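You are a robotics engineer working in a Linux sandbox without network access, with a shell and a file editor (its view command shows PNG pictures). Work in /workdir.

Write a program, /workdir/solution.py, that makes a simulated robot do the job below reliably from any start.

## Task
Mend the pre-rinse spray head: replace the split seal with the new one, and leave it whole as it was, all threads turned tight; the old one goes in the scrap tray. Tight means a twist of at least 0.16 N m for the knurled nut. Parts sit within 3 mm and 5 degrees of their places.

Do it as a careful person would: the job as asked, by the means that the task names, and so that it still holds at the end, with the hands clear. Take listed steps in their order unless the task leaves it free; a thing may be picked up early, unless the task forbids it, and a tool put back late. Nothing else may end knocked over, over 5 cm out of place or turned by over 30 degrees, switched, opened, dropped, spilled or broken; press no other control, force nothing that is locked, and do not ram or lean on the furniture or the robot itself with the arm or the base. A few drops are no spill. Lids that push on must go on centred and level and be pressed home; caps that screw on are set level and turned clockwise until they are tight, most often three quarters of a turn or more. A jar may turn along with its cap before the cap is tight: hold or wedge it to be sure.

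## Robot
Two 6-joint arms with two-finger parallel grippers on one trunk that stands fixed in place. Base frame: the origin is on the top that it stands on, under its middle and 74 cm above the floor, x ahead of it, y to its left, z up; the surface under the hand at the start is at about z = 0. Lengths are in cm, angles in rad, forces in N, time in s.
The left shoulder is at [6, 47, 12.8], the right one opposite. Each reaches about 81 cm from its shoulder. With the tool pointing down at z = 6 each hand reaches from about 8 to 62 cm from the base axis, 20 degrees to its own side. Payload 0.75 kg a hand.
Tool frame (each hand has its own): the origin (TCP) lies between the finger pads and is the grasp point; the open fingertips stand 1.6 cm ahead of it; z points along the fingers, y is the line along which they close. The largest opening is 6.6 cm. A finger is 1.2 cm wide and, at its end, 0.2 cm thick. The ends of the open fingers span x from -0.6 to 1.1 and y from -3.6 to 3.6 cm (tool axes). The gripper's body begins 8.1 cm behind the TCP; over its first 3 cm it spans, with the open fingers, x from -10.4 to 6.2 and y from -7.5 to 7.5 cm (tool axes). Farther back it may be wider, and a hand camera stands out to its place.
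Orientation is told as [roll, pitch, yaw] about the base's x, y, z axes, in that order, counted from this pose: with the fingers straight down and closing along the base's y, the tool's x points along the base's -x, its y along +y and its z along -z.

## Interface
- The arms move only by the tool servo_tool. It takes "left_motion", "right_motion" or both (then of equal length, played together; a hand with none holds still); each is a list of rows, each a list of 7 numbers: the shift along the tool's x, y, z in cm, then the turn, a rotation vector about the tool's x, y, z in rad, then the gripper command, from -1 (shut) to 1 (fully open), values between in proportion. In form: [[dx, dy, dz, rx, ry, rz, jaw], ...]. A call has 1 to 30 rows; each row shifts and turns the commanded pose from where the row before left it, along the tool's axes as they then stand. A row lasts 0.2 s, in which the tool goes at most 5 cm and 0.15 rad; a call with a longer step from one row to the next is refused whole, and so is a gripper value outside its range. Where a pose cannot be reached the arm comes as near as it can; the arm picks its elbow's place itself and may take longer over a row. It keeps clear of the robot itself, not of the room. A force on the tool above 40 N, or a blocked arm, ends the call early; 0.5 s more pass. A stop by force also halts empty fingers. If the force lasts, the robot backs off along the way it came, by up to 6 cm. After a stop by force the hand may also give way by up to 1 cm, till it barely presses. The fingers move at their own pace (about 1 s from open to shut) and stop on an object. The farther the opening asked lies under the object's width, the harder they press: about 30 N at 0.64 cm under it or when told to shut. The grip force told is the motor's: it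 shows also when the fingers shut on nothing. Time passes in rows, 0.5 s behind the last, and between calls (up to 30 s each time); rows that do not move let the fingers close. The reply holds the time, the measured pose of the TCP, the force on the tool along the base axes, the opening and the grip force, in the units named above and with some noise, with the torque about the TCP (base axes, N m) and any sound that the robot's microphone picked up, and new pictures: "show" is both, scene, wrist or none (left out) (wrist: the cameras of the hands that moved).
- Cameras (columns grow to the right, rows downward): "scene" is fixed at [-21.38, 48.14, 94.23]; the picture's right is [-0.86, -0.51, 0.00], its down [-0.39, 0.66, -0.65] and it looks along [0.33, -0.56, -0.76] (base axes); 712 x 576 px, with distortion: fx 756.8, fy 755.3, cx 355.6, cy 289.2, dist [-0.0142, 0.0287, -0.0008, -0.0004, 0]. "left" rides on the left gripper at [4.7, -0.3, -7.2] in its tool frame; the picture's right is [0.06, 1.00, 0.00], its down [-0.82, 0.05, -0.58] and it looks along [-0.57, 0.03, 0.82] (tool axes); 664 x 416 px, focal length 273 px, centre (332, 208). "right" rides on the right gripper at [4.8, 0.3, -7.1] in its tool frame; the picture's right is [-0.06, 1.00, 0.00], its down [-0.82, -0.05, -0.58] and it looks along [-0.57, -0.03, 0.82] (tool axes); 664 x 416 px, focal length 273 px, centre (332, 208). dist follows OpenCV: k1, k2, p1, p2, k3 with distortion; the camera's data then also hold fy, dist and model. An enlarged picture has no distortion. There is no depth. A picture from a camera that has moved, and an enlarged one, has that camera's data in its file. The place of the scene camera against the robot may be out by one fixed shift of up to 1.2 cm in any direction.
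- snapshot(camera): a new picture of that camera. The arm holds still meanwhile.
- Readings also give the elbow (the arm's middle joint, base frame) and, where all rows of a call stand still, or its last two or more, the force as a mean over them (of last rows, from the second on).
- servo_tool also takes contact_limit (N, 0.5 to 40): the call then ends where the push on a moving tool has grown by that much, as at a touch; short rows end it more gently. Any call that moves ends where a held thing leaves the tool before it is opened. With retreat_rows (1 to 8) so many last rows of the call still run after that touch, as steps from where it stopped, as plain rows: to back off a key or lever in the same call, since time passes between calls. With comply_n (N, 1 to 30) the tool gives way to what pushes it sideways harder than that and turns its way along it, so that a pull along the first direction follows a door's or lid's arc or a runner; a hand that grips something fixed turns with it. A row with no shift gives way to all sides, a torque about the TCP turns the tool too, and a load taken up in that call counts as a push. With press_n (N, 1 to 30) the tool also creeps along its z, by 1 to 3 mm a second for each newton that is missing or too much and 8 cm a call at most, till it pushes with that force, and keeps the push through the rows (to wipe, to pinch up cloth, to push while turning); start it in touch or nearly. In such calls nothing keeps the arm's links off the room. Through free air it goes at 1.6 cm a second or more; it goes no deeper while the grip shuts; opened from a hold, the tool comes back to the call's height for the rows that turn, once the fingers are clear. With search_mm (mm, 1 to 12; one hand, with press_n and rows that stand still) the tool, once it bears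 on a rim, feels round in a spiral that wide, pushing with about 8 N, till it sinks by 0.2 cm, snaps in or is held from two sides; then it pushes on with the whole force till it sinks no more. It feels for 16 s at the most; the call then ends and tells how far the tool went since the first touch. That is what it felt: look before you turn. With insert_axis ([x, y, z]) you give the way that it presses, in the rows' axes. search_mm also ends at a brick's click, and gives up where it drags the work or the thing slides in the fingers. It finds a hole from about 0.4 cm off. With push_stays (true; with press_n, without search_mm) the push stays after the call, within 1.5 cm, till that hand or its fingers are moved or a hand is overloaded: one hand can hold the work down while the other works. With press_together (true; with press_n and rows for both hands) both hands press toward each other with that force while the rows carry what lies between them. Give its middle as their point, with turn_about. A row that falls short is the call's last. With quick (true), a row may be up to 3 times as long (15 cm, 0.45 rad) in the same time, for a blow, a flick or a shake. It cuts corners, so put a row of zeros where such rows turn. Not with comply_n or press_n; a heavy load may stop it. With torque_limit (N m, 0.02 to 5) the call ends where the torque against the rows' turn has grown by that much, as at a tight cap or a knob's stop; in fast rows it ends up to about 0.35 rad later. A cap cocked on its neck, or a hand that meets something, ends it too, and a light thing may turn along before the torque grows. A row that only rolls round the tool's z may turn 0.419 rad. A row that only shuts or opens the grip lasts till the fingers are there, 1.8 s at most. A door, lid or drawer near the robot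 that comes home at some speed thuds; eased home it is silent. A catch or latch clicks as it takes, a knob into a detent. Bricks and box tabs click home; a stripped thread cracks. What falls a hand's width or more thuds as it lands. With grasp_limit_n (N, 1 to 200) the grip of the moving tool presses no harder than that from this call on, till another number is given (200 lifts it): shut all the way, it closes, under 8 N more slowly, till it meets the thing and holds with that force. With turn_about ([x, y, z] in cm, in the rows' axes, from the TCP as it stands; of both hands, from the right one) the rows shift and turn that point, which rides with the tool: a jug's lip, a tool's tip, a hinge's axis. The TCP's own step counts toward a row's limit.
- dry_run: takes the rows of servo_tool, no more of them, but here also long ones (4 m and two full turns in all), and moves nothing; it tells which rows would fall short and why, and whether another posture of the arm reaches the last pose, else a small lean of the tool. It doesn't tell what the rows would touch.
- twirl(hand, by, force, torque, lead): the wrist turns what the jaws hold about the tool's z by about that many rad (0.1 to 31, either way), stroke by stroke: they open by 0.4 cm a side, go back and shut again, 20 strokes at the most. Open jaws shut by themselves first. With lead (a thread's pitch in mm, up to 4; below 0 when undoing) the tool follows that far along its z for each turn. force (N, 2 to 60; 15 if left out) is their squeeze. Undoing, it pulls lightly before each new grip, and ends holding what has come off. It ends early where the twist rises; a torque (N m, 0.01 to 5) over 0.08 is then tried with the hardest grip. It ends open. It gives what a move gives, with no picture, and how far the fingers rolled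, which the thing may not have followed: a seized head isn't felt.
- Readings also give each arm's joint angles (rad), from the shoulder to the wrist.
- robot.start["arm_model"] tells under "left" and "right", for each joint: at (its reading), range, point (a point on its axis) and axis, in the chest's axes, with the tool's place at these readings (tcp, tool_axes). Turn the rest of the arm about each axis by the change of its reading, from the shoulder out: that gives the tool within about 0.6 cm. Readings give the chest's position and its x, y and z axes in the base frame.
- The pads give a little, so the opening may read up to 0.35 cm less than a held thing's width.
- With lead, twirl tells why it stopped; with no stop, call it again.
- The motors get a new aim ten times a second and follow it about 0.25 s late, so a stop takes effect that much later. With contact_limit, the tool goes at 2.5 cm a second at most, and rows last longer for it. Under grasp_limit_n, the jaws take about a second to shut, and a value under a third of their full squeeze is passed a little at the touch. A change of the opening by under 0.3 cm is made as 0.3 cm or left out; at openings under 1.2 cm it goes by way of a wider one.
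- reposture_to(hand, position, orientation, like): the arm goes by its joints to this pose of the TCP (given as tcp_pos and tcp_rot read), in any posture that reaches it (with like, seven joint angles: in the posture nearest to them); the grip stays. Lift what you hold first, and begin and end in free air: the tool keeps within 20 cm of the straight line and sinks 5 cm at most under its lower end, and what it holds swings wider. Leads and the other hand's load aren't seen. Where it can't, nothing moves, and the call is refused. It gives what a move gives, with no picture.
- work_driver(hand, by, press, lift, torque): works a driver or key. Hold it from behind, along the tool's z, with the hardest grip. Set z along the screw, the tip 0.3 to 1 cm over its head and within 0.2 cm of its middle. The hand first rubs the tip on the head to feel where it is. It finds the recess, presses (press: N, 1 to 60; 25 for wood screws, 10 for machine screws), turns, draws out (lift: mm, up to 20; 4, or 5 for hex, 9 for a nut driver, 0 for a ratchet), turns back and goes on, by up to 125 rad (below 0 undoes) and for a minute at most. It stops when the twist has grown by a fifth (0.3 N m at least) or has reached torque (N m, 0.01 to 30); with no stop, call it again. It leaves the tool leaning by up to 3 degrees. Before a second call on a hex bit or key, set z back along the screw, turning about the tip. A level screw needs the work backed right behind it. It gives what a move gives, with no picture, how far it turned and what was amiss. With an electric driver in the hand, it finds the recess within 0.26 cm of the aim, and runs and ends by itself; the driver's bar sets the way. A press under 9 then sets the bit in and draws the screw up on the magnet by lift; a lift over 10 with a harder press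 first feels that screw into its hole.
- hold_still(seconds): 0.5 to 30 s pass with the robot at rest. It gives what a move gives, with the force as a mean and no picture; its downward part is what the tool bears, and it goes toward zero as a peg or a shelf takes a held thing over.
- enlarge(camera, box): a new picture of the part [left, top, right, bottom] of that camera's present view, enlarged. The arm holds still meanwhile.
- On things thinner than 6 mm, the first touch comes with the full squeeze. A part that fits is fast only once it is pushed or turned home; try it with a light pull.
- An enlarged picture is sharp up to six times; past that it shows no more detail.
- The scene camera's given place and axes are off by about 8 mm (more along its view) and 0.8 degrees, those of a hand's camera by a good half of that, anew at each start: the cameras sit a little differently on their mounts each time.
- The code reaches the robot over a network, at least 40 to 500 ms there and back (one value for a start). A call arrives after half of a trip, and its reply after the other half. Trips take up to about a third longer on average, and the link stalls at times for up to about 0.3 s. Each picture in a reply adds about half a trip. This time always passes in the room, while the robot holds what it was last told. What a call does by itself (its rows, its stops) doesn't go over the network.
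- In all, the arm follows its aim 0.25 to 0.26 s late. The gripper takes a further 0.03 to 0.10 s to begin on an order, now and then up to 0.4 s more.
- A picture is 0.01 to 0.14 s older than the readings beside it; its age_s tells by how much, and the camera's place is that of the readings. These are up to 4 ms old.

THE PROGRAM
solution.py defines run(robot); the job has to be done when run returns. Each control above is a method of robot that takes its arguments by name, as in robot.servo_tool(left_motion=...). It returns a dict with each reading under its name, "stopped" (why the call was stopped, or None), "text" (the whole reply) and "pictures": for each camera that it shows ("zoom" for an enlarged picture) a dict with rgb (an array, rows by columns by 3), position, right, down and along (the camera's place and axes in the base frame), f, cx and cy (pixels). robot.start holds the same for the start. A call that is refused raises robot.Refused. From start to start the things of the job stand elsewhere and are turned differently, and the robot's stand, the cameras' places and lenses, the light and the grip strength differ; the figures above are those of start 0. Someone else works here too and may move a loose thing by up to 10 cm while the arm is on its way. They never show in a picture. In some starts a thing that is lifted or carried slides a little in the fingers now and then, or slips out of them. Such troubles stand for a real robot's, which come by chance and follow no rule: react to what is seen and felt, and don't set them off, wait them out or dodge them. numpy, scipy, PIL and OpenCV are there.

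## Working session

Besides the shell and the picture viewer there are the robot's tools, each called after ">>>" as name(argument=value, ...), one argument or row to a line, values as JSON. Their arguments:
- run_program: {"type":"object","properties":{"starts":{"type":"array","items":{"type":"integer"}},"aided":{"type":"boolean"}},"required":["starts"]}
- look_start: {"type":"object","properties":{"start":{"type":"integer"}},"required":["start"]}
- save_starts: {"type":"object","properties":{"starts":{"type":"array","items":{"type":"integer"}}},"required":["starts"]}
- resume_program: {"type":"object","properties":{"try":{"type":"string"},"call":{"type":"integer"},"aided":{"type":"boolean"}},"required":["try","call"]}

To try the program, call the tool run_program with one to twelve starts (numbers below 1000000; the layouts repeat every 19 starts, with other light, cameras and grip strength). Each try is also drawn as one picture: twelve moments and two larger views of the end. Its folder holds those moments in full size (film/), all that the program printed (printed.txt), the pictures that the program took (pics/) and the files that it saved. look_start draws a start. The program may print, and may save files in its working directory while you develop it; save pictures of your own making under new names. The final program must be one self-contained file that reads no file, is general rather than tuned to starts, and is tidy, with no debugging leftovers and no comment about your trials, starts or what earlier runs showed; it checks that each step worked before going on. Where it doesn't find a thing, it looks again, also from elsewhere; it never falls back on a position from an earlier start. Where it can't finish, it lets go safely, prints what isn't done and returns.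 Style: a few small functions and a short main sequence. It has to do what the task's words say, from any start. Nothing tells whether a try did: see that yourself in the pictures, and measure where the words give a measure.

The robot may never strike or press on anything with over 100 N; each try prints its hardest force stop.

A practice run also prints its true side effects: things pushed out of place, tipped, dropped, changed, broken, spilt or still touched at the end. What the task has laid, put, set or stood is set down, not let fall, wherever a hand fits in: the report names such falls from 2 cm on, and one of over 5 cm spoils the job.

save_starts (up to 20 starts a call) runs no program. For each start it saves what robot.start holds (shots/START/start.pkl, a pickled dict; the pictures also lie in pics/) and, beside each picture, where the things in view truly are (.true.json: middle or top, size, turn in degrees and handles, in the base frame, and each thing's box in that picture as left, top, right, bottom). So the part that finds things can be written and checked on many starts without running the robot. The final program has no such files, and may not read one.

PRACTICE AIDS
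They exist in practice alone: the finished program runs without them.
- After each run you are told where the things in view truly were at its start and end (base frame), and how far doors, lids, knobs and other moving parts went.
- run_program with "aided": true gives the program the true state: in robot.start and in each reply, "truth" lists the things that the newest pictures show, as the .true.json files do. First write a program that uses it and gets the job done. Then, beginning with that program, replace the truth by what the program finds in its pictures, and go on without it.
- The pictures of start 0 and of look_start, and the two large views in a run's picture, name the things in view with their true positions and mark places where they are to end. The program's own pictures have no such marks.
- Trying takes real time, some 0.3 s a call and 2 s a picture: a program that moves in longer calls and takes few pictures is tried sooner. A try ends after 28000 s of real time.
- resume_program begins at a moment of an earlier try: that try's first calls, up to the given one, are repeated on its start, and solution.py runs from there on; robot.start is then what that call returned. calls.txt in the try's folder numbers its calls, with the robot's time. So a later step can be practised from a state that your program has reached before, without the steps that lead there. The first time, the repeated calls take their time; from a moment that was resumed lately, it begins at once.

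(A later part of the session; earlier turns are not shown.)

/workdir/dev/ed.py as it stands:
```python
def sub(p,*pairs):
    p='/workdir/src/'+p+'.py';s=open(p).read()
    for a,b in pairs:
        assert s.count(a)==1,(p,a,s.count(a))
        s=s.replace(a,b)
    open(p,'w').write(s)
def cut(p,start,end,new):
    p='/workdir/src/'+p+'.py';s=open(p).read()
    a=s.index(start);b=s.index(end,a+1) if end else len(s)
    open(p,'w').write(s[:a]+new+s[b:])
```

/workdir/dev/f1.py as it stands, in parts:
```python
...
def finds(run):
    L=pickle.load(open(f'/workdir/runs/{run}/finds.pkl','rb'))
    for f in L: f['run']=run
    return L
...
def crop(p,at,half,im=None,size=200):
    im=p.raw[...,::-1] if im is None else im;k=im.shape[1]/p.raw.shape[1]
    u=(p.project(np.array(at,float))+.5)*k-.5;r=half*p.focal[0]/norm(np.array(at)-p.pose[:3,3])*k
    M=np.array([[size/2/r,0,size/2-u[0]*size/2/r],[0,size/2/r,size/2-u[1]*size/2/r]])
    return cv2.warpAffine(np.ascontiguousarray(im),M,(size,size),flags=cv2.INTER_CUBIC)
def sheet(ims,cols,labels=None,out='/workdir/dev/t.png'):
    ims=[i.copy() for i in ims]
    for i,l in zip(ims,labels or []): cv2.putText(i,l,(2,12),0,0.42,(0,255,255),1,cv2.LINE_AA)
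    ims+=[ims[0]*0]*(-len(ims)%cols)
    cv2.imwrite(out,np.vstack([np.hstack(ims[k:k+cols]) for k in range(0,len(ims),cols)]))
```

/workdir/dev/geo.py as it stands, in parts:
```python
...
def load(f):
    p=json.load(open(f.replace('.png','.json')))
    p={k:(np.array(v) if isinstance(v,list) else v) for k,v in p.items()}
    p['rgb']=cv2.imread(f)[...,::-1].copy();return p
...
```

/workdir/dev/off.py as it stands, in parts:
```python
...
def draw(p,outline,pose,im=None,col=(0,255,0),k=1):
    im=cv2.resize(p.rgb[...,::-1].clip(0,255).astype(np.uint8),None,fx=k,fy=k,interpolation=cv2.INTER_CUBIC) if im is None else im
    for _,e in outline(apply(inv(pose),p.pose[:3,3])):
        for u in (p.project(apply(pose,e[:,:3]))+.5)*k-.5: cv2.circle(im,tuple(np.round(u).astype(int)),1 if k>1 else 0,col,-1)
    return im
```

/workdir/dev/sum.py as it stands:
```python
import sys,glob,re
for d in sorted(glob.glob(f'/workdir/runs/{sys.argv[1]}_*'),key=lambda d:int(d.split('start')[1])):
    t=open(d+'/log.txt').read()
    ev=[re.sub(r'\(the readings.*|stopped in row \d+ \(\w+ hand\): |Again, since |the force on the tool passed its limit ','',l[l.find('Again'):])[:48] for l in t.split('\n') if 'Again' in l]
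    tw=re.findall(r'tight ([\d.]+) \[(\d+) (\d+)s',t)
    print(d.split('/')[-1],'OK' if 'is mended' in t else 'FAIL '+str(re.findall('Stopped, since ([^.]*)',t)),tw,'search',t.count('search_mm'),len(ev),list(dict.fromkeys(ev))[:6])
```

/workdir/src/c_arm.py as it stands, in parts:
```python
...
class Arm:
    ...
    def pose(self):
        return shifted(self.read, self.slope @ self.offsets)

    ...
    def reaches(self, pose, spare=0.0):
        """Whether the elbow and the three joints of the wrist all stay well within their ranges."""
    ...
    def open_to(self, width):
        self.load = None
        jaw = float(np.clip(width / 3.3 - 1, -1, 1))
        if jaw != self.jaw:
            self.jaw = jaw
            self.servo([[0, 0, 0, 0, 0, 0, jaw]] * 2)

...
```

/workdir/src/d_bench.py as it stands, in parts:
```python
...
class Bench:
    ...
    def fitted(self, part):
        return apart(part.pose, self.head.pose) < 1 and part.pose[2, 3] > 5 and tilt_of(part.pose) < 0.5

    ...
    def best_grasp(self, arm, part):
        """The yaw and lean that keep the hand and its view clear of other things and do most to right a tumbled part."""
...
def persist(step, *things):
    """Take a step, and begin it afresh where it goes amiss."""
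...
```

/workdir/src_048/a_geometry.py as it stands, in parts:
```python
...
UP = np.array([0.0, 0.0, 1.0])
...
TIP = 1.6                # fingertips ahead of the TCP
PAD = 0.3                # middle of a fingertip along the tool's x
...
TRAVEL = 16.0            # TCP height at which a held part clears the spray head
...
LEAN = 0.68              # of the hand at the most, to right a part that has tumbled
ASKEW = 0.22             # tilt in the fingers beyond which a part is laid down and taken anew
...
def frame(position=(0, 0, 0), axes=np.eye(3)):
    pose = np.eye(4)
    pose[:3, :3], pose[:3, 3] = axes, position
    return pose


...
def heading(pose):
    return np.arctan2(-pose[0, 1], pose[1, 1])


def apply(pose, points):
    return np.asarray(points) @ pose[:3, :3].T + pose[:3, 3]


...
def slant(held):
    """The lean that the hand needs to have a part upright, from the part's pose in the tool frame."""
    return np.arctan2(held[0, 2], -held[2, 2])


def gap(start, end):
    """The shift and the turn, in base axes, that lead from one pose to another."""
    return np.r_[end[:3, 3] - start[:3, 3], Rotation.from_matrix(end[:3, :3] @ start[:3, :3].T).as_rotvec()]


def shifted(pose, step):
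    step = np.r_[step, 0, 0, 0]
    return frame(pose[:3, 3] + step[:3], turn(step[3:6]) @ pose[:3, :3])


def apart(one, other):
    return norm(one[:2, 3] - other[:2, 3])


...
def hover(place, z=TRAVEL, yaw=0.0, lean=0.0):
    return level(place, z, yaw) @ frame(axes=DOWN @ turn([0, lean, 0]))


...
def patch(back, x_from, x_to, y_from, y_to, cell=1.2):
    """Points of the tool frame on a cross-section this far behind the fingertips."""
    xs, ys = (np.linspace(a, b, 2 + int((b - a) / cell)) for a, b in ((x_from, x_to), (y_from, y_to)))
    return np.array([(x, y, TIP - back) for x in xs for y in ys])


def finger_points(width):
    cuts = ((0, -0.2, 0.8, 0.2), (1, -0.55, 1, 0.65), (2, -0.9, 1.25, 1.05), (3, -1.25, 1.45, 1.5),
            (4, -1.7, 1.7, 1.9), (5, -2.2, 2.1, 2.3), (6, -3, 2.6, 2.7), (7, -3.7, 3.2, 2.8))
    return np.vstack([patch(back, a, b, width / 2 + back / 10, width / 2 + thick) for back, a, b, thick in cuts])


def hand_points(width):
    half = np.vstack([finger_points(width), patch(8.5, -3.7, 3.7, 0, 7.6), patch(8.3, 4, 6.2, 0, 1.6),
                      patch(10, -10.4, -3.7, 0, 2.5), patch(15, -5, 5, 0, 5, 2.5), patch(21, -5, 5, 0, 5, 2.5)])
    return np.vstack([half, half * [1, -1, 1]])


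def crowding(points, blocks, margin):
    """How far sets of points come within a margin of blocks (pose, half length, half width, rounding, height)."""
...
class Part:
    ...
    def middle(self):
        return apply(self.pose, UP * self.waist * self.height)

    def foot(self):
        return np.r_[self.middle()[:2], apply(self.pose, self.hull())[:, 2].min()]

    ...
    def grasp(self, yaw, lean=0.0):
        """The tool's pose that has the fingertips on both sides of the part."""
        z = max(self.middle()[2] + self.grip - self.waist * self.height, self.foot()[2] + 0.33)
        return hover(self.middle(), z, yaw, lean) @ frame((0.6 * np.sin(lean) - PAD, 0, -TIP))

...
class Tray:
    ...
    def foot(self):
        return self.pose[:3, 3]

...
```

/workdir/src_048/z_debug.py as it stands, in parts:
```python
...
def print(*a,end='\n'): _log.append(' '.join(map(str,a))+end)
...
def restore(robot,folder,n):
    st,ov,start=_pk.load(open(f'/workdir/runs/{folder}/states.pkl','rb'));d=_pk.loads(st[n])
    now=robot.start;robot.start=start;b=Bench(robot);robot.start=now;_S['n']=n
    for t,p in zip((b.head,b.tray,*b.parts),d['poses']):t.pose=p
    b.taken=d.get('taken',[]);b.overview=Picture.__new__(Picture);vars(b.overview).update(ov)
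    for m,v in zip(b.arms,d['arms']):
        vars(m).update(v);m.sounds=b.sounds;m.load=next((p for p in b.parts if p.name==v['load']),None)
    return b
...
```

>>> run_program(
  starts=[112,113,114,115,116,117,118,119,120,121,122,123],
)

```text
start 112: the program ran to its end; ended at 1629 s after 1096 calls; force stops 0; side effects: spray old seal was dropped, not set down; picture: runs/053_start112/film.png
truly, at the start (base frame, cm): new seal middle [7.6, -13.5, 0.5], turned 163.0 degrees; spray face middle [12.5, 7.0, 8.4], turned -90.0 degrees; bumper ring middle [12.5, 7.0, 7.7], turned -90.0 degrees; knurled nut middle [12.5, 7.0, 9.9], turned -90.0 degrees; spray scrap top [11.9, 25.7, 0.4], turned -106.0 degrees; leaflet middle [44.4, 13.4, 13.3], turned -104.0 degrees; scrap tray middle [11.9, 25.7, 1.3], turned -106.0 degrees; tap spares box middle [51.5, -39.0, 5.0], turned -95.0 degrees
truly, at the end (base frame, cm): spray face middle [12.6, 7.0, 8.4], turned -96.0 degrees; bumper ring middle [12.5, 7.0, 7.7], turned -85.0 degrees; knurled nut middle [12.5, 7.0, 9.9], turned 109.0 degrees; split seal middle [13.5, 20.6, 2.0], turned -88.0 degrees; spray scrap top [11.9, 25.7, 0.4], turned -106.0 degrees; tap spares box middle [51.5, -39.0, 5.0], turned -95.0 degrees; scrap tray middle [11.9, 25.7, 1.3], turned -106.0 degrees; leaflet middle [44.4, 13.4, 13.3], turned -104.0 degrees
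Again, since the split seal slipped out of the fingers.
Again, since the split seal is no longer under the hand.
Again, since the split seal wasn't where it was last seen.
Again, since the new seal is no longer under the hand.
Again, since the spray face slipped out of the fingers.
Stopped, since the same step went amiss again and again. Not done: check the wor

start 113: the program ran to its end; ended at 941 s after 731 calls; force stops 0; side effects: none; picture: runs/053_start113/film.png
truly, at the start (base frame, cm): new seal middle [16.0, -20.8, 0.5], turned 78.0 degrees; spray face middle [22.5, -13.0, 8.4], turned -90.0 degrees; bumper ring middle [22.5, -13.0, 7.7], turned -90.0 degrees; knurled nut middle [22.5, -13.0, 9.9], turned -90.0 degrees; spray scrap top [20.6, 10.9, 0.4], turned -56.0 degrees; tap spares box middle [61.5, -59.0, 5.0], turned -95.0 degrees; leaflet middle [62.2, -6.6, 13.3], turned -89.0 degrees
truly, at the end (base frame, cm): spray face middle [22.5, -13.0, 8.4], turned -87.0 degrees; bumper ring middle [22.5, -13.0, 7.7], turned -88.0 degrees; knurled nut middle [22.5, -13.0, 9.9], turned 67.0 degrees; split seal middle [20.5, 10.8, 0.9], turned -77.0 degrees; spray scrap top [20.6, 10.9, 0.4], turned -56.0 degrees; tap spares box middle [61.5, -59.0, 5.0], turned -95.0 degrees
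Again, since the new seal is no longer under the hand.
The spray head is mended.

start 114: the program ran to its end; ended at 998 s after 814 calls; force stops 0; side effects: none; picture: runs/053_start114/film.png
truly, at the start (base frame, cm): new seal middle [6.5, -14.9, 0.5], turned -117.0 degrees; spray face middle [17.5, -8.0, 8.4], turned -90.0 degrees; bumper ring middle [17.5, -8.0, 7.7], turned -90.0 degrees; knurled nut middle [17.5, -8.0, 9.9], turned -90.0 degrees; spray scrap top [15.1, 6.8, 0.4], turned -110.0 degrees; leaflet middle [53.6, -8.1, 13.3], turned -86.0 degrees; tap spares box middle [56.5, -54.0, 5.0], turned -95.0 degrees
truly, at the end (base frame, cm): spray face middle [17.5, -8.0, 8.4], turned -94.0 degrees; bumper ring middle [17.5, -8.0, 7.7], turned -91.0 degrees; knurled nut middle [17.5, -8.0, 9.9], turned 58.0 degrees; split seal middle [15.0, 6.9, 0.9], turned 4.0 degrees; spray scrap top [15.1, 6.8, 0.4], turned -110.0 degrees; tap spares box middle [56.5, -54.0, 5.0], turned -95.0 degrees
Again, since the split seal is no longer under the hand.
The spray head is mended.

start 115: the program ran to its end; ended at 1053 s after 763 calls; force stops 0; side effects: none; picture: runs/053_start115/film.png
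truly, at the start (base frame, cm): new seal middle [10.2, -14.7, 0.5], turned 115.0 degrees; spray face middle [12.5, 7.0, 8.4], turned -90.0 degrees; bumper ring middle [12.5, 7.0, 7.7], turned -90.0 degrees; knurled nut middle [12.5, 7.0, 9.9], turned -90.0 degrees; spray scrap top [3.6, 24.9, 0.4], turned -74.0 degrees; tap spares box middle [51.5, -39.0, 5.0], turned -95.0 degrees; scrap tray middle [3.6, 24.9, 1.3], turned -74.0 degrees; leaflet middle [45.2, 11.0, 13.3], turned -106.0 degrees
truly, at the end (base frame, cm): spray face middle [12.5, 7.0, 8.4], turned -92.0 degrees; bumper ring middle [12.5, 7.0, 7.7], turned -98.0 degrees; knurled nut middle [12.5, 7.0, 9.9], turned 83.0 degrees; split seal middle [3.6, 24.9, 0.9], turned -98.0 degrees; spray scrap top [3.6, 24.8, 0.4], turned -74.0 degrees; tap spares box middle [51.5, -39.0, 5.0], turned -95.0 degrees; scrap tray middle [3.6, 24.8, 1.3], turned -74.0 degrees; leaflet middle [45.2, 11.0, 13.3], turned -106.0 degrees
Again, since the place for the new seal isn't free.
The spray head is mended.

start 116: the program ran to its end; ended at 983 s after 664 calls; force stops 0; side effects: none; picture: runs/053_start116/film.png
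truly, at the start (base frame, cm): new seal middle [14.7, -24.7, 0.5], turned 139.0 degrees; spray face middle [12.5, -8.0, 8.4], turned -90.0 degrees; bumper ring middle [12.5, -8.0, 7.7], turned -90.0 degrees; knurled nut middle [12.5, -8.0, 9.9], turned -90.0 degrees; spray scrap top [16.7, 8.6, 0.4], turned -112.0 degrees; tap spares box middle [51.5, -54.0, 5.0], turned -95.0 degrees
truly, at the end (base frame, cm): spray face middle [12.5, -8.0, 8.4], turned -87.0 degrees; bumper ring middle [12.5, -8.0, 7.7], turned -89.0 degrees; knurled nut middle [12.5, -8.0, 9.9], turned 101.0 degrees; split seal middle [16.5, 8.4, 0.9], turned -98.0 degrees; spray scrap top [16.7, 8.6, 0.4], turned -112.0 degrees; tap spares box middle [51.5, -54.0, 5.0], turned -95.0 degrees
The spray head is mended.

start 117: the program ran to its end; ended at 550 s after 439 calls; force stops 0; side effects: spray old seal is still touched; spray scrap is still touched; spray old seal was dropped, not set down; picture: runs/053_start117/film.png
truly, at the start (base frame, cm): new seal middle [25.4, -6.5, 0.5], turned 41.0 degrees; spray face middle [17.5, -3.0, 8.4], turned -90.0 degrees; bumper ring middle [17.5, -3.0, 7.7], turned -90.0 degrees; knurled nut middle [17.5, -3.0, 9.9], turned -90.0 degrees; spray scrap top [13.7, 11.7, 0.4], turned -74.0 degrees; leaflet middle [46.2, -8.4, 13.3], turned -75.0 degrees; scrap tray middle [13.7, 11.7, 1.3], turned -74.0 degrees
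truly, at the end (base frame, cm): new seal middle [25.4, -6.5, 0.5], turned 41.0 degrees; spray face middle [22.8, -25.3, 0.5], turned -90.0 degrees; bumper ring middle [15.0, -18.1, 1.7], turned -90.0 degrees; knurled nut middle [21.0, -16.4, 1.1], turned 149.0 degrees; split seal middle [27.6, 46.5, 26.9], turned 105.0 degrees; scrap tray middle [26.3, 51.8, 27.2], turned -90.0 degrees; tap spares box middle [56.5, -49.0, 5.0], turned -95.0 degrees
Again, since the split seal slipped out of the fingers.
Again, since the scrap tray wasn't where it was last seen.
Again, since the place for the split seal isn't free.
Stopped, since the same step went amiss again and again. Not done: scrap the spl

start 118: the program ran to its end; ended at 1113 s after 799 calls; force stops 0; side effects: none; picture: runs/053_start118/film.png
truly, at the start (base frame, cm): new seal middle [30.7, -15.0, 0.5], turned 177.0 degrees; spray face middle [22.5, 7.0, 8.4], turned -90.0 degrees; bumper ring middle [22.5, 7.0, 7.7], turned -90.0 degrees; knurled nut middle [22.5, 7.0, 9.9], turned -90.0 degrees; spray scrap top [27.4, 20.9, 0.4], turned -109.0 degrees; leaflet middle [55.2, -4.3, 13.3], turned -99.0 degrees; scrap tray middle [27.4, 20.9, 1.3], turned -109.0 degrees
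truly, at the end (base frame, cm): spray face middle [22.6, 7.0, 8.4], turned -90.0 degrees; bumper ring middle [22.5, 7.0, 7.7], turned -89.0 degrees; knurled nut middle [22.5, 7.0, 9.9], turned -37.0 degrees; split seal middle [27.1, 21.0, 0.9], turned -91.0 degrees; spray scrap top [27.4, 20.9, 0.4], turned -109.0 degrees; scrap tray middle [27.4, 20.9, 1.3], turned -109.0 degrees; tap spares box middle [61.5, -39.0, 5.0], turned -95.0 degrees
Again, since the new seal is no longer under the hand.
The spray head is mended.

start 119: the program ran to its end; ended at 905 s after 727 calls; force stops 0; side effects: none; picture: runs/053_start119/film.png
truly, at the start (base frame, cm): new seal middle [11.9, -28.9, 0.5], turned 62.0 degrees; spray face middle [12.5, -8.0, 8.4], turned -90.0 degrees; bumper ring middle [12.5, -8.0, 7.7], turned -90.0 degrees; knurled nut middle [12.5, -8.0, 9.9], turned -90.0 degrees; spray scrap top [15.2, 8.3, 0.4], turned -104.0 degrees; tap spares box middle [51.5, -54.0, 5.0], turned -95.0 degrees
truly, at the end (base frame, cm): spray face middle [12.5, -8.0, 8.4], turned -88.0 degrees; bumper ring middle [12.5, -8.0, 7.7], turned -89.0 degrees; knurled nut middle [12.5, -8.0, 9.9], turned 95.0 degrees; split seal middle [15.2, 7.9, 0.9], turned -102.0 degrees; spray scrap top [15.2, 7.8, 0.4], turned -105.0 degrees; tap spares box middle [51.5, -54.0, 5.0], turned -95.0 degrees
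The spray head is mended.

start 120: the program ran to its end; ended at 903 s after 730 calls; force stops 0; side effects: none; picture: runs/053_start120/film.png
truly, at the start (base frame, cm): new seal middle [5.5, -11.7, 0.5], turned 90.0 degrees; spray face middle [12.5, 2.0, 8.4], turned -90.0 degrees; bumper ring middle [12.5, 2.0, 7.7], turned -90.0 degrees; knurled nut middle [12.5, 2.0, 9.9], turned -90.0 degrees; spray scrap top [6.4, 22.8, 0.4], turned -95.0 degrees; leaflet middle [44.4, -4.4, 13.3], turned -80.0 degrees; scrap tray middle [6.4, 22.8, 1.3], turned -95.0 degrees
truly, at the end (base frame, cm): spray face middle [12.6, 2.0, 8.4], turned -92.0 degrees; bumper ring middle [12.5, 2.0, 7.7], turned -90.0 degrees; knurled nut middle [12.5, 2.0, 9.9], turned 101.0 degrees; split seal middle [6.6, 23.1, 0.9], turned -81.0 degrees; spray scrap top [6.4, 23.0, 0.4], turned -96.0 degrees; tap spares box middle [51.5, -44.0, 5.0], turned -95.0 degrees; scrap tray middle [6.4, 23.0, 1.3], turned -96.0 degrees
The spray head is mended.

start 121: the program ran to its end; ended at 965 s after 669 calls; force stops 0; side effects: none; picture: runs/053_start121/film.png
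truly, at the start (base frame, cm): new seal middle [10.6, -21.4, 0.5], turned -161.0 degrees; spray face middle [22.5, 2.0, 8.4], turned -90.0 degrees; bumper ring middle [22.5, 2.0, 7.7], turned -90.0 degrees; knurled nut middle [22.5, 2.0, 9.9], turned -90.0 degrees; spray scrap top [14.6, 22.5, 0.4], turned -87.0 degrees; leaflet middle [57.9, -2.9, 13.3], turned -96.0 degrees; scrap tray middle [14.6, 22.5, 1.3], turned -87.0 degrees
truly, at the end (base frame, cm): spray face middle [22.5, 2.0, 8.4], turned -91.0 degrees; bumper ring middle [22.5, 2.0, 7.7], turned -91.0 degrees; knurled nut middle [22.5, 2.0, 9.9], turned 104.0 degrees; split seal middle [14.5, 22.4, 0.9], turned -100.0 degrees; spray scrap top [14.6, 22.5, 0.4], turned -87.0 degrees; scrap tray middle [14.6, 22.5, 1.3], turned -87.0 degrees; tap spares box middle [61.5, -44.0, 5.0], turned -95.0 degrees
The spray head is mended.

start 122: the program ran to its end; ended at 1038 s after 787 calls; force stops 0; side effects: none; picture: runs/053_start122/film.png
truly, at the start (base frame, cm): new seal middle [29.5, -17.4, 0.5], turned 41.0 degrees; spray face middle [27.5, -8.0, 8.4], turned -90.0 degrees; bumper ring middle [27.5, -8.0, 7.7], turned -90.0 degrees; knurled nut middle [27.5, -8.0, 9.9], turned -90.0 degrees; spray scrap top [35.7, 22.9, 0.4], turned -97.0 degrees; scrap tray middle [35.7, 22.9, 1.3], turned -97.0 degrees; leaflet middle [66.7, 0.0, 13.3], turned -93.0 degrees
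truly, at the end (base frame, cm): spray face middle [27.5, -8.1, 8.4], turned -93.0 degrees; bumper ring middle [27.5, -8.0, 7.7], turned -89.0 degrees; knurled nut middle [27.5, -8.0, 9.9], turned 58.0 degrees; split seal middle [35.5, 22.8, 0.9], turned -80.0 degrees; spray scrap top [35.7, 22.9, 0.4], turned -97.0 degrees; scrap tray middle [35.7, 22.9, 1.3], turned -97.0 degrees
The spray head is mended.

start 123: the program ran to its end; ended at 1017 s after 758 calls; force stops 0; side effects: none; picture: runs/053_start123/film.png
truly, at the start (base frame, cm): new seal middle [30.3, -14.0, 0.5], turned 179.0 degrees; spray face middle [27.5, -3.0, 8.4], turned -90.0 degrees; bumper ring middle [27.5, -3.0, 7.7], turned -90.0 degrees; knurled nut middle [27.5, -3.0, 9.9], turned -90.0 degrees; spray scrap top [18.2, 11.6, 0.4], turned -53.0 degrees; scrap tray middle [18.2, 11.6, 1.3], turned -53.0 degrees; leaflet middle [58.4, 5.7, 13.3], turned -102.0 degrees
truly, at the end (base frame, cm): spray face middle [27.5, -3.1, 8.4], turned -98.0 degrees; bumper ring middle [27.5, -3.0, 7.7], turned -90.0 degrees; knurled nut middle [27.5, -3.0, 9.9], turned 102.0 degrees; split seal middle [18.1, 11.6, 0.9], turned -100.0 degrees; spray scrap top [18.2, 11.6, 0.4], turned -53.0 degrees; tap spares box middle [66.5, -49.0, 5.0], turned -95.0 degrees
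Again, since the split seal slipped out of the fingers.
The spray head is mended.
```

```bash
cd /workdir; python3 dev/sum.py 053
```

```text
053_start112 FAIL ['the same step went amiss again and again'] [('0.32', '723', '943')] search 1 18 ["the place for the spray face isn't free.", 'the split seal slipped out of the fingers.', 'the split seal is no longer under the hand.', "the split seal wasn't where it was last seen.", 'the new seal is no longer under the hand.', 'the spray face slipped out of the fingers.']
053_start113 OK [('0.32', '709', '904')] search 1 1 ['the new seal is no longer under the hand.']
053_start114 OK [('0.36', '791', '960')] search 1 1 ['the split seal is no longer under the hand.']
053_start115 OK [('0.37', '747', '1029')] search 2 1 ["the place for the new seal isn't free."]
053_start116 OK [('0.36', '639', '937')] search 1 0 []
053_start117 FAIL ['the same step went amiss again and again'] [] search 0 24 ['the split seal slipped out of the fingers.', "the scrap tray wasn't where it was last seen.", "the place for the split seal isn't free."]
053_start118 OK [('0.33', '783', '1090')] search 1 1 ['the new seal is no longer under the hand.']
053_start119 OK [('0.37', '705', '868')] search 1 0 []
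053_start120 OK [('0.28', '713', '879')] search 2 0 []
053_start121 OK [('0.3', '652', '938')] search 0 0 []
053_start122 OK [('0.32', '763', '999')] search 1 0 []
053_start123 OK [('0.38', '735', '976')] search 3 1 ['the split seal slipped out of the fingers.']
```

```bash
cd /workdir; grep -v "^     \[\|  reg " runs/053_start117/log.txt | cut -c1-150 | awk '/pick.*split/{f=1} f' | head -48; echo ======; grep -v "^     \[\|  reg " runs/053_start112/log.txt | cut -c1-150 | awk '/pick.*split/{f=1} f' | head -42
```

```text
  pick left split seal [282 345s]
   creep False [ 0.   -0.09  0.01] F [-4.0, 17.2, -3.4]
   shut 3.48 32.6
   STOP
Again, since the split seal slipped out of the fingers.
  find left split seal [307 367s]
   fitted split seal True 0.93 [0. 0. 0. 0. 0. 0.]
  pick left split seal [315 375s]
   creep False [ 0.03  0.09 -0.31] F [0.5, 5.9, 1.8]
   shut 3.43 33.4
   creep False [-0.04  0.02  0.  ] F [2.3, -11.2, -1.9]
  put_in_tray left split seal [338 394s]
   STOP
   SOUND [340 398s] ['thud']
Again, since the split seal slipped out of the fingers.
  find left split seal [341 399s]
   sight split seal True 0.94 [17.12  8.03 -0.63] tilt 3.7 -0.0 z 15.5 
   sight scrap tray True 1.0 [14.52 11.98 -0.11] tilt 0.1 -74.0 z 15.4 
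  pick left split seal [346 405s]
   grasp [0.26 0.  ]
   sight split seal True 0.95 [16.97  8.27  0.06] tilt 0.6 -0.0 z 5.4 
   sight split seal True 0.89 [16.95  8.26  0.08] tilt 1.7 0.0 z 3.2 
   creep False [-0.02 -0.    0.05] F [-1.3, 3.9, 2.5]
   shut 1.99 33.0
  put_in_tray left split seal [358 424s]
   held split seal 0.78 [-0.15  0.26  2.6 ] [ 7.75 -2.95] w 1.97 bel [14.55 11.99 14.28] 
   sight scrap tray True 0.76 [27.46 14.88  0.01] tilt 0.0 1.0 z 16.4 
   held split seal 0.81 [-0.2   0.27  2.68] [ 8.62 -3.98] w 1.97 bel [27.5  15.21 13.69] 
   sight scrap tray True 0.73 [39.31 18.05  0.02] tilt 0.2 1.0 z 15.9 
   held split seal 0.85 [-0.2   0.27  2.69] [ 8.54 -4.81] w 1.97 bel [39.46 18.27  7.47] 
   sight scrap tray False 0.42 [39.31 18.05  0.02] tilt 0.2 1.0 z 9.7 
   held split seal 0.8 [-0.22  0.26  2.73] [ 9.06 -3.59] w 1.97 bel [26.98 24.28 19.82] 
   held split seal 0.78 [-0.04  0.19  2.45] [ 5.3  -0.08] w 1.97 bel [27.24 24.01 20.26] 
Again, since the scrap tray wasn't where it was last seen.
  put_in_tray left split seal [374 446s]
   held split seal 0.81 [-0.23  0.26  2.76] [ 8.62 -3.23] w 1.97 bel [36.87  6.55 13.59] 
   sight scrap tray False 0.47 [36.63  6.39 -0.01] tilt 0.1 -69.0 z 15.9 
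   held split seal 0.87 [-0.23  0.28  2.75] [ 9.21 -4.41] w 1.97 bel [27.05  8.38 19.77] 
   held split seal 0.74 [-0.03  0.19  2.42] [5.24 0.01] w 1.97 bel [27.28  8.06 19.85] 
Again, since the scrap tray wasn't where it was last seen.
  lay_down left split seal [383 461s]
   place [9.6 3.4 0. ] 0
   held split seal 0.81 [-0.16  0.25  2.59] [ 7.91 -3.74] w 1.97 bel [ 9.51  3.81 13.6 ] 
Again, since the place for the split seal isn't free.
  lay_down left split seal [386 467s]
   place [ 9.6 -4.1  0. ] 0
   held split seal 0.84 [-0.18  0.26  2.62] [ 8.24 -4.66] w 1.97 bel [ 9.93 -3.76 13.38] 
Again, since the place for the split seal isn't free.
======
  pick left split seal [269 372s]
   creep False [ 0.04  0.02 -0.15] F [-2.4, 10.3, -0.6]
   shut 3.49 32.6
   creep False [-0.01  0.02 -0.07] F [1.3, -5.5, -2.7]
  put_in_tray left split seal [284 387s]
   STOP
   SOUND [286 391s] ['thud']
Again, since the split seal slipped out of the fingers.
  find left split seal [287 392s]
   grasp [-0.26  0.  ]
   sight split seal True 0.84 [12.68 20.96  0.15] tilt 12.6 0.0 z 15.7 
   sight scrap tray True 1.0 [10.66 26.4  -0.11] tilt 0.6 75.0 z 15.6 
  pick left split seal [292 398s]
   grasp [ 0.01 -0.17]
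   sight split seal False 0.41 [12.68 20.96  0.15] tilt 12.6 0.0 z 6.8 
Again, since the split seal is no longer under the hand.
  find left split seal [296 404s]
   grasp [ 1.06 -0.17]
   sight split seal False 0.45 [12.68 20.96  0.15] tilt 12.6 0.0 z 16.0 
Again, since the split seal wasn't where it was last seen.
  find left split seal [303 417s]
   sight split seal True 0.72 [12.34 21.16 -0.67] tilt 38.3 -5.0 z 15.7 
   sight scrap tray True 1.0 [10.34 26.25 -0.1 ] tilt 0.4 75.0 z 15.7 
  find right new seal [311 431s]
   sight new seal True 1.0 [  6.44 -13.14  -0.31] tilt 0.1 0.0 z 16.0 
  pick right new seal [315 438s]
   sight new seal False 0.0 [  6.44 -13.14  -0.31] tilt 0.1 0.0 z 5.6 
Again, since the new seal is no longer under the hand.
  find right new seal [318 442s]
   grasp [-1.05  0.  ]
   sight new seal True 1.0 [10.85 -5.78 -0.24] tilt 0.2 0.0 z 16.1 
  find left new seal [326 456s]
   sight new seal True 1.0 [ 9.8  -5.73 -0.28] tilt 0.1 0.0 z 15.8 
  pick left new seal [330 464s]
   sight new seal True 1.0 [ 9.77 -5.74 -0.11] tilt 0.4 0.0 z 5.8 
   sight new seal True 1.0 [ 9.7  -5.72 -0.05] tilt 0.4 0.0 z 3.0 
   creep False [ 0.04  0.07 -0.01] F [-1.9, 18.4, -0.5]
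   shut 1.71 31.7
  fit_on left new seal [356 491s]
   held new seal 0.98 [ 0.49 -0.02  1.85] [0.95 1.27] w 1.69 bel [10.4   7.79 14.81] 
   held new seal 1.0 [ 0.49 -0.01  1.84] [0.91 1.04] w 1.69 bel [10.5   7.64 11.47] 
   creep False [-0.09 -0.03 -0.05] F [-0.9, 5.5, 0.8]
```

```bash
cd /workdir; for s in 116 118 121; do grep "^(" runs/053_start$s/log.txt | cut -c1-420; done;  grep -v "^     \[\|  reg " runs/053_start112/log.txt | cut -c1-150 | awk '/^ tight/{f=1} f' | head -30
```

```text
(0.07) (-0.09) (-0.05) (-0.05) (0.04) (0.09) (0.13) (0.15) (0.22) (0.26) (0.29) (0.32) (0.42) (0.44) (0.49) (0.48)   find right knurled nut [119 212s]
(0.55) 0.03 (0.46) 0.06 (0.43) 0.09 (0.38) 0.07 (0.36) 0.01 (0.24) 0.05 (0.30) 0.13 (0.20) 0.11 (0.17) 0.06 (0.14) 0.04 (0.07) 0.06 (0.02) -0.01 (-0.04) 0.04 (-0.08) 0.10 (-0.09) (-0.02) 0.13 0.24 0.31 0.36 
(0.01) (-0.06) (-0.07) (-0.02) (0.04) (0.05) (0.17) (0.18) (0.25) (0.28) (0.34) (0.39) (0.46) (0.46) (0.48) (0.50)   find left knurled nut [155 246s]
(0.60) 0.00 (0.56) 0.02 (0.48) 0.06 (0.45) 0.04 (0.38) 0.03 (0.29) 0.01 (0.26) -0.01 (0.19) 0.08 (0.15) 0.09 (0.15) 0.05 (0.10) 0.02 (0.04) 0.02 (-0.07) 0.06 (-0.11) 0.05 (-0.15) 0.04 (-0.20) (-0.10) 0.19 0.22 0.20 0.23 0.20 0.24 0.25 0.25 0.30 0.33 
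(-0.02) (-0.02) (0.01) (0.04) (0.12) (0.11) (0.16) (0.20) (0.24) (0.31) (0.39) (0.35) (0.44) (0.45) (0.53) (0.53)   find left knurled nut [120 212s]
(0.52) 0.05 (0.47) 0.08 (0.44) 0.02 (0.36) 0.05 (0.33) -0.01 (0.28) 0.03 (0.17) 0.05 (0.14) -0.02 (0.05) 0.03 (0.05) 0.07 (0.02) 0.04 (-0.05) 0.05 (-0.09) 0.05 (-0.13) 0.05 (-0.17) (0.05) 0.13 0.31 0.30 
 tight 0.32 [723 943s]
  find left split seal [723 943s]
   grasp [1.21 0.51]
   sight split seal False 0.59 [12.34 21.16 -0.67] tilt 38.3 -5.0 z 15.8 
Again, since the split seal wasn't where it was last seen.
  find left split seal [739 970s]
   grasp [-0.78  0.17]
   sight split seal False 0.5 [14.5  31.78 -0.11] tilt 9.0 0.0 z 15.9 
Again, since the split seal wasn't where it was last seen.
  find left split seal [762 1015s]
   grasp [-1.04  0.51]
   sight split seal False 0.45 [14.44 31.65 -0.04] tilt 8.1 0.0 z 16.1 
Again, since the split seal wasn't where it was last seen.
  find left split seal [785 1062s]
   grasp [-1.04  0.68]
   sight split seal False 0.47 [14.46 31.65 -0.13] tilt 9.1 0.0 z 15.9 
Again, since the split seal wasn't where it was last seen.
  find left split seal [809 1110s]
   grasp [-0.31 -0.34]
   sight split seal False 0.48 [10.49 21.42 -1.72] tilt 30.8 -3.0 z 16.1 
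Again, since the split seal wasn't where it was last seen.
  find left split seal [816 1121s]
   grasp [0.02 0.51]
   sight split seal False 0 [14.85  5.32 -0.64] tilt 23.9 1.0 z 16.0 
Again, since the split seal wasn't where it was last seen.
  find left split seal [838 1162s]
   grasp [0.79 0.51]
   sight split seal False 0 [ 4.68  3.71 -0.09] tilt 9.8 0.0 z 15.7 
Again, since the split seal wasn't where it was last seen.
  find left split seal [883 1246s]
```

```bash
cd /workdir; python3 - <<'E'
from dev.f1 import *
ims=[];lab=[]
for run,ns in (('053_start117',(346,349,352,361)),('053_start112',(292,296,303,310,729))):
    for f in finds(run):
        if 'split' in f['name'] and any(abs(f['n']-n)<=1 for n in ns):
            p=pic(f);around,half,rests=f['args'];c=f['result'][:3,3] if f['result'] is not None else around[:3,3]
            if run.endswith('112'): c=np.array([12.5,21.1,1.2])
            im=draw(p,old.outline,f['result'],k=3) if f['result'] is not None else None
            ims.append(crop(p,c,5,im,size=300));lab.append(f"{run[-3:]} {f['n']}")
sheet(ims[:12],4,lab)
E
```

```text
(no output)
```

View /workdir/dev/t.png

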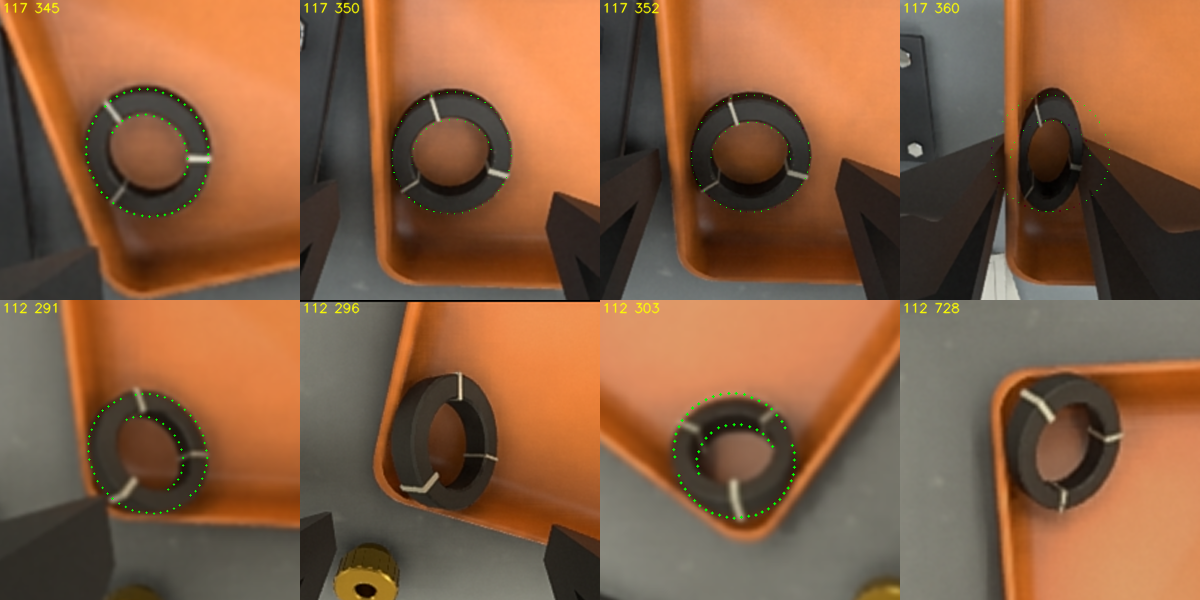

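```bash
cd /workdir; rm -rf src_053; cp -r src src_053; cat > dev/e3.py <<'E'
import sys;sys.path.insert(0,'/workdir/dev')
from ed import sub,cut
sub('a_geometry',
('''        self.opening = min(2 * radius + 1.6, 6.6)
        self.least = 0.7 * radius if self.soft else 2 * radius - 0.5    # narrowest opening that can hold it
''','''        self.hold(0)
'''),
('''    def hull(self):
''','''    def hold(self, side):
        """Have the fingers take it across its middle (0), or by its wall on one side (-1 or 1)."""
        width = self.radius - self.bore if side else 2 * self.radius
        self.aside, self.opening = side * (self.radius + self.bore) / 2, min(width + 1.6, 6.6)
        self.least = 0.35 * width if self.soft else width - 0.5    # narrowest opening that can hold it

    def hull(self):
'''),
('''        """The tool's pose that has the fingertips on both sides of the part."""
        z = max(self.middle()[2] + self.grip - self.waist * self.height, self.foot()[2] + 0.33)
        return hover(self.middle(), z, yaw, lean) @ frame((0.6 * np.sin(lean) - PAD, 0, -TIP))
''','''        """The tool's pose that has the fingertips on both sides of the part, or of its wall."""
        across = np.cross(self.pose[:3, 2], (np.cos(yaw), np.sin(yaw), 0)) * np.sign(self.pose[2, 2])
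        point = self.middle() + self.aside * across / (norm(across) + 1e-9)
        z = max(point[2] + self.grip - self.waist * self.height, self.foot()[2] + 0.33)
        return hover(point, z, yaw, lean) @ frame((0.6 * np.sin(lean) - PAD, 0, -TIP))
'''),
('''    flank = 0.2              # its foot doesn't stand out from its shadow
''','''    flank = 0.2              # its foot doesn't stand out from its shadow
    tumbles = [(0.6, yaw) for yaw in np.arange(8) * np.pi / 4]
'''),
('''    half = np.vstack([finger_points(width), patch(8.5, -3.7, 3.7, 0, 7.6), patch(8.3, 4, 6.2, 0, 1.6),
                      patch(10, -10.4, -3.7, 0, 2.5), patch(15, -5, 5, 0, 5, 2.5), patch(21, -5, 5, 0, 5, 2.5)])
''','''    """The fingers, the way that they sweep as they shut, the gripper's body, the camera and the wrist."""
    half = np.vstack([finger_points(width), patch(0.5, PAD, PAD, 0, width / 2, 0.4), patch(8.5, -3.7, 3.7, 0, 7.6),
                      patch(8.3, 4, 6.2, 0, 1.6), patch(10, -10.4, -3.7, 0, 2.5),
                      patch(15, -5, 5, 0, 5, 2.5), patch(21, -5, 5, 0, 5, 2.5)])
'''))
sub('c_arm',
('''        middle = apply(inv(self.pose), part.middle()) * (1, 0, 1)
''','''        middle = apply(inv(self.pose), part.middle()) * (1, 0, 1) - (0, part.aside, 0)
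'''),
('''        self.load.squash = min(self.width / (2 * self.load.radius) + 0.015, 1) if self.load.soft else 1
''','''        if self.load.soft and not self.load.aside:
            self.load.squash = min(self.width / (2 * self.load.radius) + 0.015, 1)
'''))
cut('d_bench','    def best_grasp','    def free_place','''    def best_grasp(self, arm, part):
        """Choose how to hold a part; gives the hand's yaw and lean. A crowded rubber ring is taken by its wall."""
        if self.fitted(part):
            part.hold(0)
            return heading(self.head.pose), 0.0
        yaws = (heading(part.pose) + np.arange(12) * np.pi / 12 + np.pi / 2) % np.pi - np.pi / 2
        choices, costs = [(yaw, lean) for yaw in yaws for lean in np.linspace(-LEAN, LEAN, 9)], {}
        for side in (0, -1, 1) if part.soft and abs(part.pose[2, 2]) > 0.6 else (0,):
            part.hold(side)
            costs[side] = self.grasp_costs(arm, part, choices) + 1.5 * abs(side)
        side = min(costs, key=lambda each: costs[each].min())
        part.hold(side)
        return choices[costs[side].argmin()]

    def grasp_costs(self, arm, part, choices):
        """Low for a grasp that keeps the hand and its view clear of other things and does most to right a tumbled part."""
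        poses = [part.grasp(*choice) for choice in choices]
        held, blocks = [inv(pose) @ part.pose for pose in poses], self.blocks(part)
        view = np.vstack([np.linspace((PAD, -part.aside, 0), arm.mount[:3, 3] - UP * back, 16) for back in (0, TRAVEL)])
        lean, across = np.abs([(slant(each), each[1, 2]) for each in held]).T
        cost = sum(weight * crowding(np.array([apply(pose, shape) for pose in poses]), blocks, 1.5)
                   for weight, shape in ((1, hand_points(part.opening)), (0.3, view)))
        cost += 1.2 * lean + 3 * np.maximum(lean - LEAN, 0) + (2 if part.aside else 8) * across + 0.15 * np.abs(choices)[:, 0]
        for place, tool in part.tries:
            cost += [(apart(place, part.pose) < 2) * max(1 - norm(gap(pose, tool)[3:]), 0) for pose in poses]
        return cost + [100 * (not (arm.reaches(pose) and arm.reaches(shifted(pose, UP * (TRAVEL - pose[2, 3]))))) for pose in poses]

''')
sub('d_bench',
('''            elif abs(slant(arm.held)) > ASKEW:
''','''            elif abs(slant(arm.held)) > ASKEW or part.aside:
'''),
('''        part.tries.append((part.pose, part.grasp(*choice)))
''','''        part.tries.append((part.pose, part.grasp(*choice)))
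        arm.open_to(part.opening)
'''))
sub('z_debug',("np.abs(r).max()>0.1 and print('   grasp',np.round(r,2))","(np.abs(r).max()>0.1 or p.aside) and print('   grasp',np.round(r,2),p.aside)"))
E
python3 dev/e3.py; cat dev/inj.py; cat > dev/t_117.py <<'E'

def trial(robot):
    b=restore(robot,'053_start117',341)
    b.old.fallen=b.old.moved=True
    persist(b.bring,b.old,b.tray)
E
sed 's/117/112/;s/341/287/' dev/t_117.py > dev/t_112.py; dev/mk dev/t_117.py
```

```text
# ---- practice only: drop the load now and then, to exercise the recovery
_servo=Arm.servo;_inj={}
def _servo2(a,rows,**o):
    if not _inj: _inj.update(rng=np.random.default_rng(int(1000*np.abs(a.robot.start['left_joint angles']).sum()+1e4*np.abs(a.robot.start['left_force']).sum()+100*np.abs(a.robot.start['right_force']).sum())),n=0)
    rows=np.array(rows,float);g=_inj['rng']
    if a.load and not o and _inj['n']<DROPS and len(rows)>=2 and np.abs(rows[:,:3]).sum()>1.5 and g.random()<RATE.get(a.load.name,0.01)*len(rows):
        k=g.integers(0,len(rows));_inj['n']+=1
        rows=np.vstack([rows[:k],[[*rows[k,:6],min((a.width+1.2+1.5*a.load.soft)/3.3-1,1)]]*min(2,len(rows)-k),[[0,0,0,0,0,0,min((a.width+1.2+1.5*a.load.soft)/3.3-1,1)]]*2,[[0,0,0,0,0,0,-1]]*2])
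        print('   INJECT',a.load.name,_T(),a.pose[:3,3])
        a.note(a.robot.servo_tool(**{a.side+'_motion':rows.tolist()}));a.aim=a.read
        rows=[[0,0,0,0,0,0,-1]]*3
    return _servo(a,rows,**o)
Arm.servo=_servo2
DROPS=3;RATE={'knurled nut':0.03,'bumper ring':0.02,'spray face':0.02,'split seal':0.02,'new seal':0.03}
1290 solution.py
```

>>> resume_program(
  try="053_start117",
  call=341,
  aided=true,
)

```text
start 117: the program ran to its end; ended at 453 s after 49 calls; force stops 0; side effects: spray old seal was dropped, not set down; picture: runs/054_start117/film.png
truly, at the start (base frame, cm): new seal middle [25.4, -6.5, 0.5], turned 41.0 degrees; spray face middle [17.5, -3.0, 8.4], turned -90.0 degrees; bumper ring middle [17.5, -3.0, 7.7], turned -90.0 degrees; knurled nut middle [17.5, -3.0, 9.9], turned -90.0 degrees; spray scrap top [13.7, 11.7, 0.4], turned -74.0 degrees; leaflet middle [46.2, -8.4, 13.3], turned -75.0 degrees; scrap tray middle [13.7, 11.7, 1.3], turned -74.0 degrees
truly, at the end (base frame, cm): new seal middle [25.4, -6.5, 0.5], turned 41.0 degrees; spray face middle [22.8, -25.3, 0.5], turned -90.0 degrees; bumper ring middle [15.0, -18.1, 1.7], turned -90.0 degrees; knurled nut middle [21.0, -16.4, 1.1], turned 149.0 degrees; split seal middle [13.8, 11.6, 0.9], turned 101.0 degrees; spray scrap top [13.8, 11.4, 0.4], turned -74.0 degrees; scrap tray middle [13.8, 11.4, 1.3], turned -74.0 degrees; tap spares box middle [56.5, -49.0, 5.0], turned -95.0 degrees; leaflet middle [46.2, -8.4, 13.3], turned -75.0 degrees
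  find left split seal [341 0s]
   sight split seal True 0.98 [17.08  8.   -0.62] tilt 3.6 0.0 z 15.4  true [16.1, 7.8, 0.9] tilt 180
   sight scrap tray True 1.0 [14.48 11.96 -0.09] tilt 0.1 -74.0 z 15.4  true [13.7, 11.6, 1.3] tilt 0
  pick left split seal [346 406s]
   grasp [0.26 0.  ] 1.505
   sight split seal True 0.95 [16.95  8.22 -0.02] tilt 2.2 -0.0 z 5.5  true [16.1, 7.8, 0.9] tilt 180
   sight split seal True 0.88 [16.93  8.19  0.01] tilt 3.7 -0.0 z 3.2  true [16.1, 7.8, 0.9] tilt 180
   creep False [-0.04 -0.03 -0.04] F [-3.3, 10.2, 2.5]
   shut 0.62 32.5
  put_in_tray left split seal [366 427s]
   held split seal 0.89 [ 0.19 -1.45  1.83] [0.3  2.13] w 0.62 bel [14.16 10.49 14.86]  true [13.4, 10.2, 15.1] tilt 180
   sight scrap tray True 1.0 [14.54 11.92 -0.11] tilt 0.2 -74.0 z 16.3  true [13.8, 11.6, 1.3] tilt 0
   held split seal 0.91 [ 0.2  -1.46  1.81] [0.37 2.06] w 0.62 bel [14.15 10.49 14.82]  true [13.3, 10.2, 15.1] tilt 179
   sight scrap tray True 1.0 [14.55 11.92 -0.11] tilt 0.2 -74.0 z 16.2  true [13.8, 11.6, 1.3] tilt 0
   held split seal 0.97 [ 0.16 -1.44  1.86] [1.51 0.94] w 0.62 bel [14.1  10.42  8.45]  true [13.3, 10.1, 8.7] tilt 180
   sight scrap tray True 1.0 [14.52 11.92 -0.09] tilt 0.3 -74.0 z 9.9  true [13.8, 11.6, 1.3] tilt 0
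   creep False [ 0.02 -0.1  -0.08] F [-1.4, 4.1, 7.9]
  find left split seal [386 448s]
   sight split seal True 0.95 [14.71 11.94 -0.19] tilt 0.1 0.0 z 16.2  true [13.8, 11.6, 0.9] tilt 180
   sight scrap tray True 1.0 [14.59 11.71 -0.09] tilt 0.3 -74.0 z 16.3  true [13.8, 11.4, 1.3] tilt 0
```

```bash
cd /workdir; dev/mk dev/t_112.py
```

```text
1290 solution.py
```

>>> resume_program(
  try="053_start112",
  call=287,
  aided=true,
)

```text
start 112: the program crashed; ended at 2190 s after 943 calls; force stops 0; side effects: spray old seal is still touched; spray scrap is still touched; spray old seal was dropped, not set down; picture: runs/055_start112/film.png
truly, at the start (base frame, cm): new seal middle [7.6, -13.5, 0.5], turned 163.0 degrees; spray face middle [12.5, 7.0, 8.4], turned -90.0 degrees; bumper ring middle [12.5, 7.0, 7.7], turned -90.0 degrees; knurled nut middle [12.5, 7.0, 9.9], turned -90.0 degrees; spray scrap top [11.9, 25.7, 0.4], turned -106.0 degrees; leaflet middle [44.4, 13.4, 13.3], turned -104.0 degrees; scrap tray middle [11.9, 25.7, 1.3], turned -106.0 degrees; tap spares box middle [51.5, -39.0, 5.0], turned -95.0 degrees
truly, at the end (base frame, cm): new seal middle [7.6, -13.5, 0.5], turned 163.0 degrees; spray face middle [23.7, 34.3, 0.5], turned -90.0 degrees; bumper ring middle [22.0, -3.4, 1.7], turned -90.0 degrees; knurled nut middle [24.1, 24.8, 1.1], turned 151.0 degrees; split seal middle [28.2, 48.4, 26.2], turned -76.0 degrees; scrap tray middle [26.2, 52.9, 27.2], turned -91.0 degrees; tap spares box middle [51.5, -39.0, 5.0], turned -95.0 degrees; leaflet middle [44.4, 13.4, 13.3], turned -104.0 degrees
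 place that was ruled out.
  put_in_tray left split seal [1155 2048s]
   held split seal 0 [0.29 1.72 2.15] [-37.13   1.09] w 0.92 bel [10.7  28.1  13.96]  true [11.6, 27.2, 14.4] tilt 16
   sight scrap tray False 0.49 [10.65 26.38 -0.1 ] tilt 0.6 75.0 z 15.8  true [9.5, 31.7, 15.2] tilt 17
   held split seal 0.49 [0.29 1.72 2.15] [-37.13   1.09] w 0.92 bel [14.19 24.49 19.93]  true [15.6, 23.6, 20.4] tilt 20
   held split seal 0.49 [0.29 1.72 2.15] [-37.13   1.09] w 0.92 bel [17.82 24.79 20.38]  true [18.9, 24.6, 20.8] tilt 19
   held split seal 0.49 [0.29 1.72 2.15] [-37.13   1.09] w 0.92 bel [16.05 25.58 20.53]  true [17.0, 24.9, 21.0] tilt 16
   held split seal 0.46 [0.29 1.72 2.15] [-37.13   1.09] w 0.92 bel [14.5   8.57 20.27]  true [16.4, 7.7, 20.6] tilt 17
   held split seal 0.41 [0.29 1.72 2.15] [-37.13   1.09] w 0.92 bel [25.55 24.69 20.27]  true [27.0, 24.1, 20.7] tilt 17
   held split seal 0.49 [0.29 1.72 2.15] [-37.13   1.09] w 0.92 bel [28.6  24.62 20.16]  true [29.7, 24.8, 20.6] tilt 19
   held split seal 0.43 [0.29 1.72 2.15] [-37.13   1.09] w 0.92 bel [16.06  9.61 20.13]  true [17.6, 9.0, 20.5] tilt 16
   held split seal 0.46 [0.29 1.72 2.15] [-37.13   1.09] w 0.92 bel [26.91 25.81 20.18]  true [27.9, 25.5, 20.7] tilt 17
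   held split seal 0.47 [0.29 1.72 2.15] [-37.13   1.09] w 0.92 bel [25.45  8.44 20.18]  true [27.4, 7.9, 20.6] tilt 19
   held split seal 0.53 [0.29 1.72 2.15] [-37.13   1.09] w 0.92 bel [17.6   8.65 20.27]  true [19.2, 8.4, 20.6] tilt 17
   held split seal 0.43 [0.29 1.72 2.15] [-37.13   1.09] w 0.92 bel [26.93  9.43 20.2 ]  true [28.4, 9.1, 20.6] tilt 15
   held split seal 0.43 [0.29 1.72 2.15] [-37.13   1.09] w 0.92 bel [28.93  8.74 20.33]  true [30.5, 8.9, 20.8] tilt 18
Again, since the scrap tray may be at a place that was ruled out.

Traceback (most recent call last):
  File "solution.py", line 1284, in run
    try: _run3(robot)
         ~~~~~^^^^^^^
  File "solution.py", line 1266, in run
    try: trial(robot)
         ~~~~~^^^^^^^
  File "solution.py", line 1290, in trial
    persist(b.bring,b.old,b.tray)
    ~~~~~~~^^^^^^^^^^^^^^^^^^^^^^
  File "solution.py", line 1151, in persist
    raise GiveUp("the same step went amiss again and again")
<run_path>.GiveUp: the same step went amiss again and again
```

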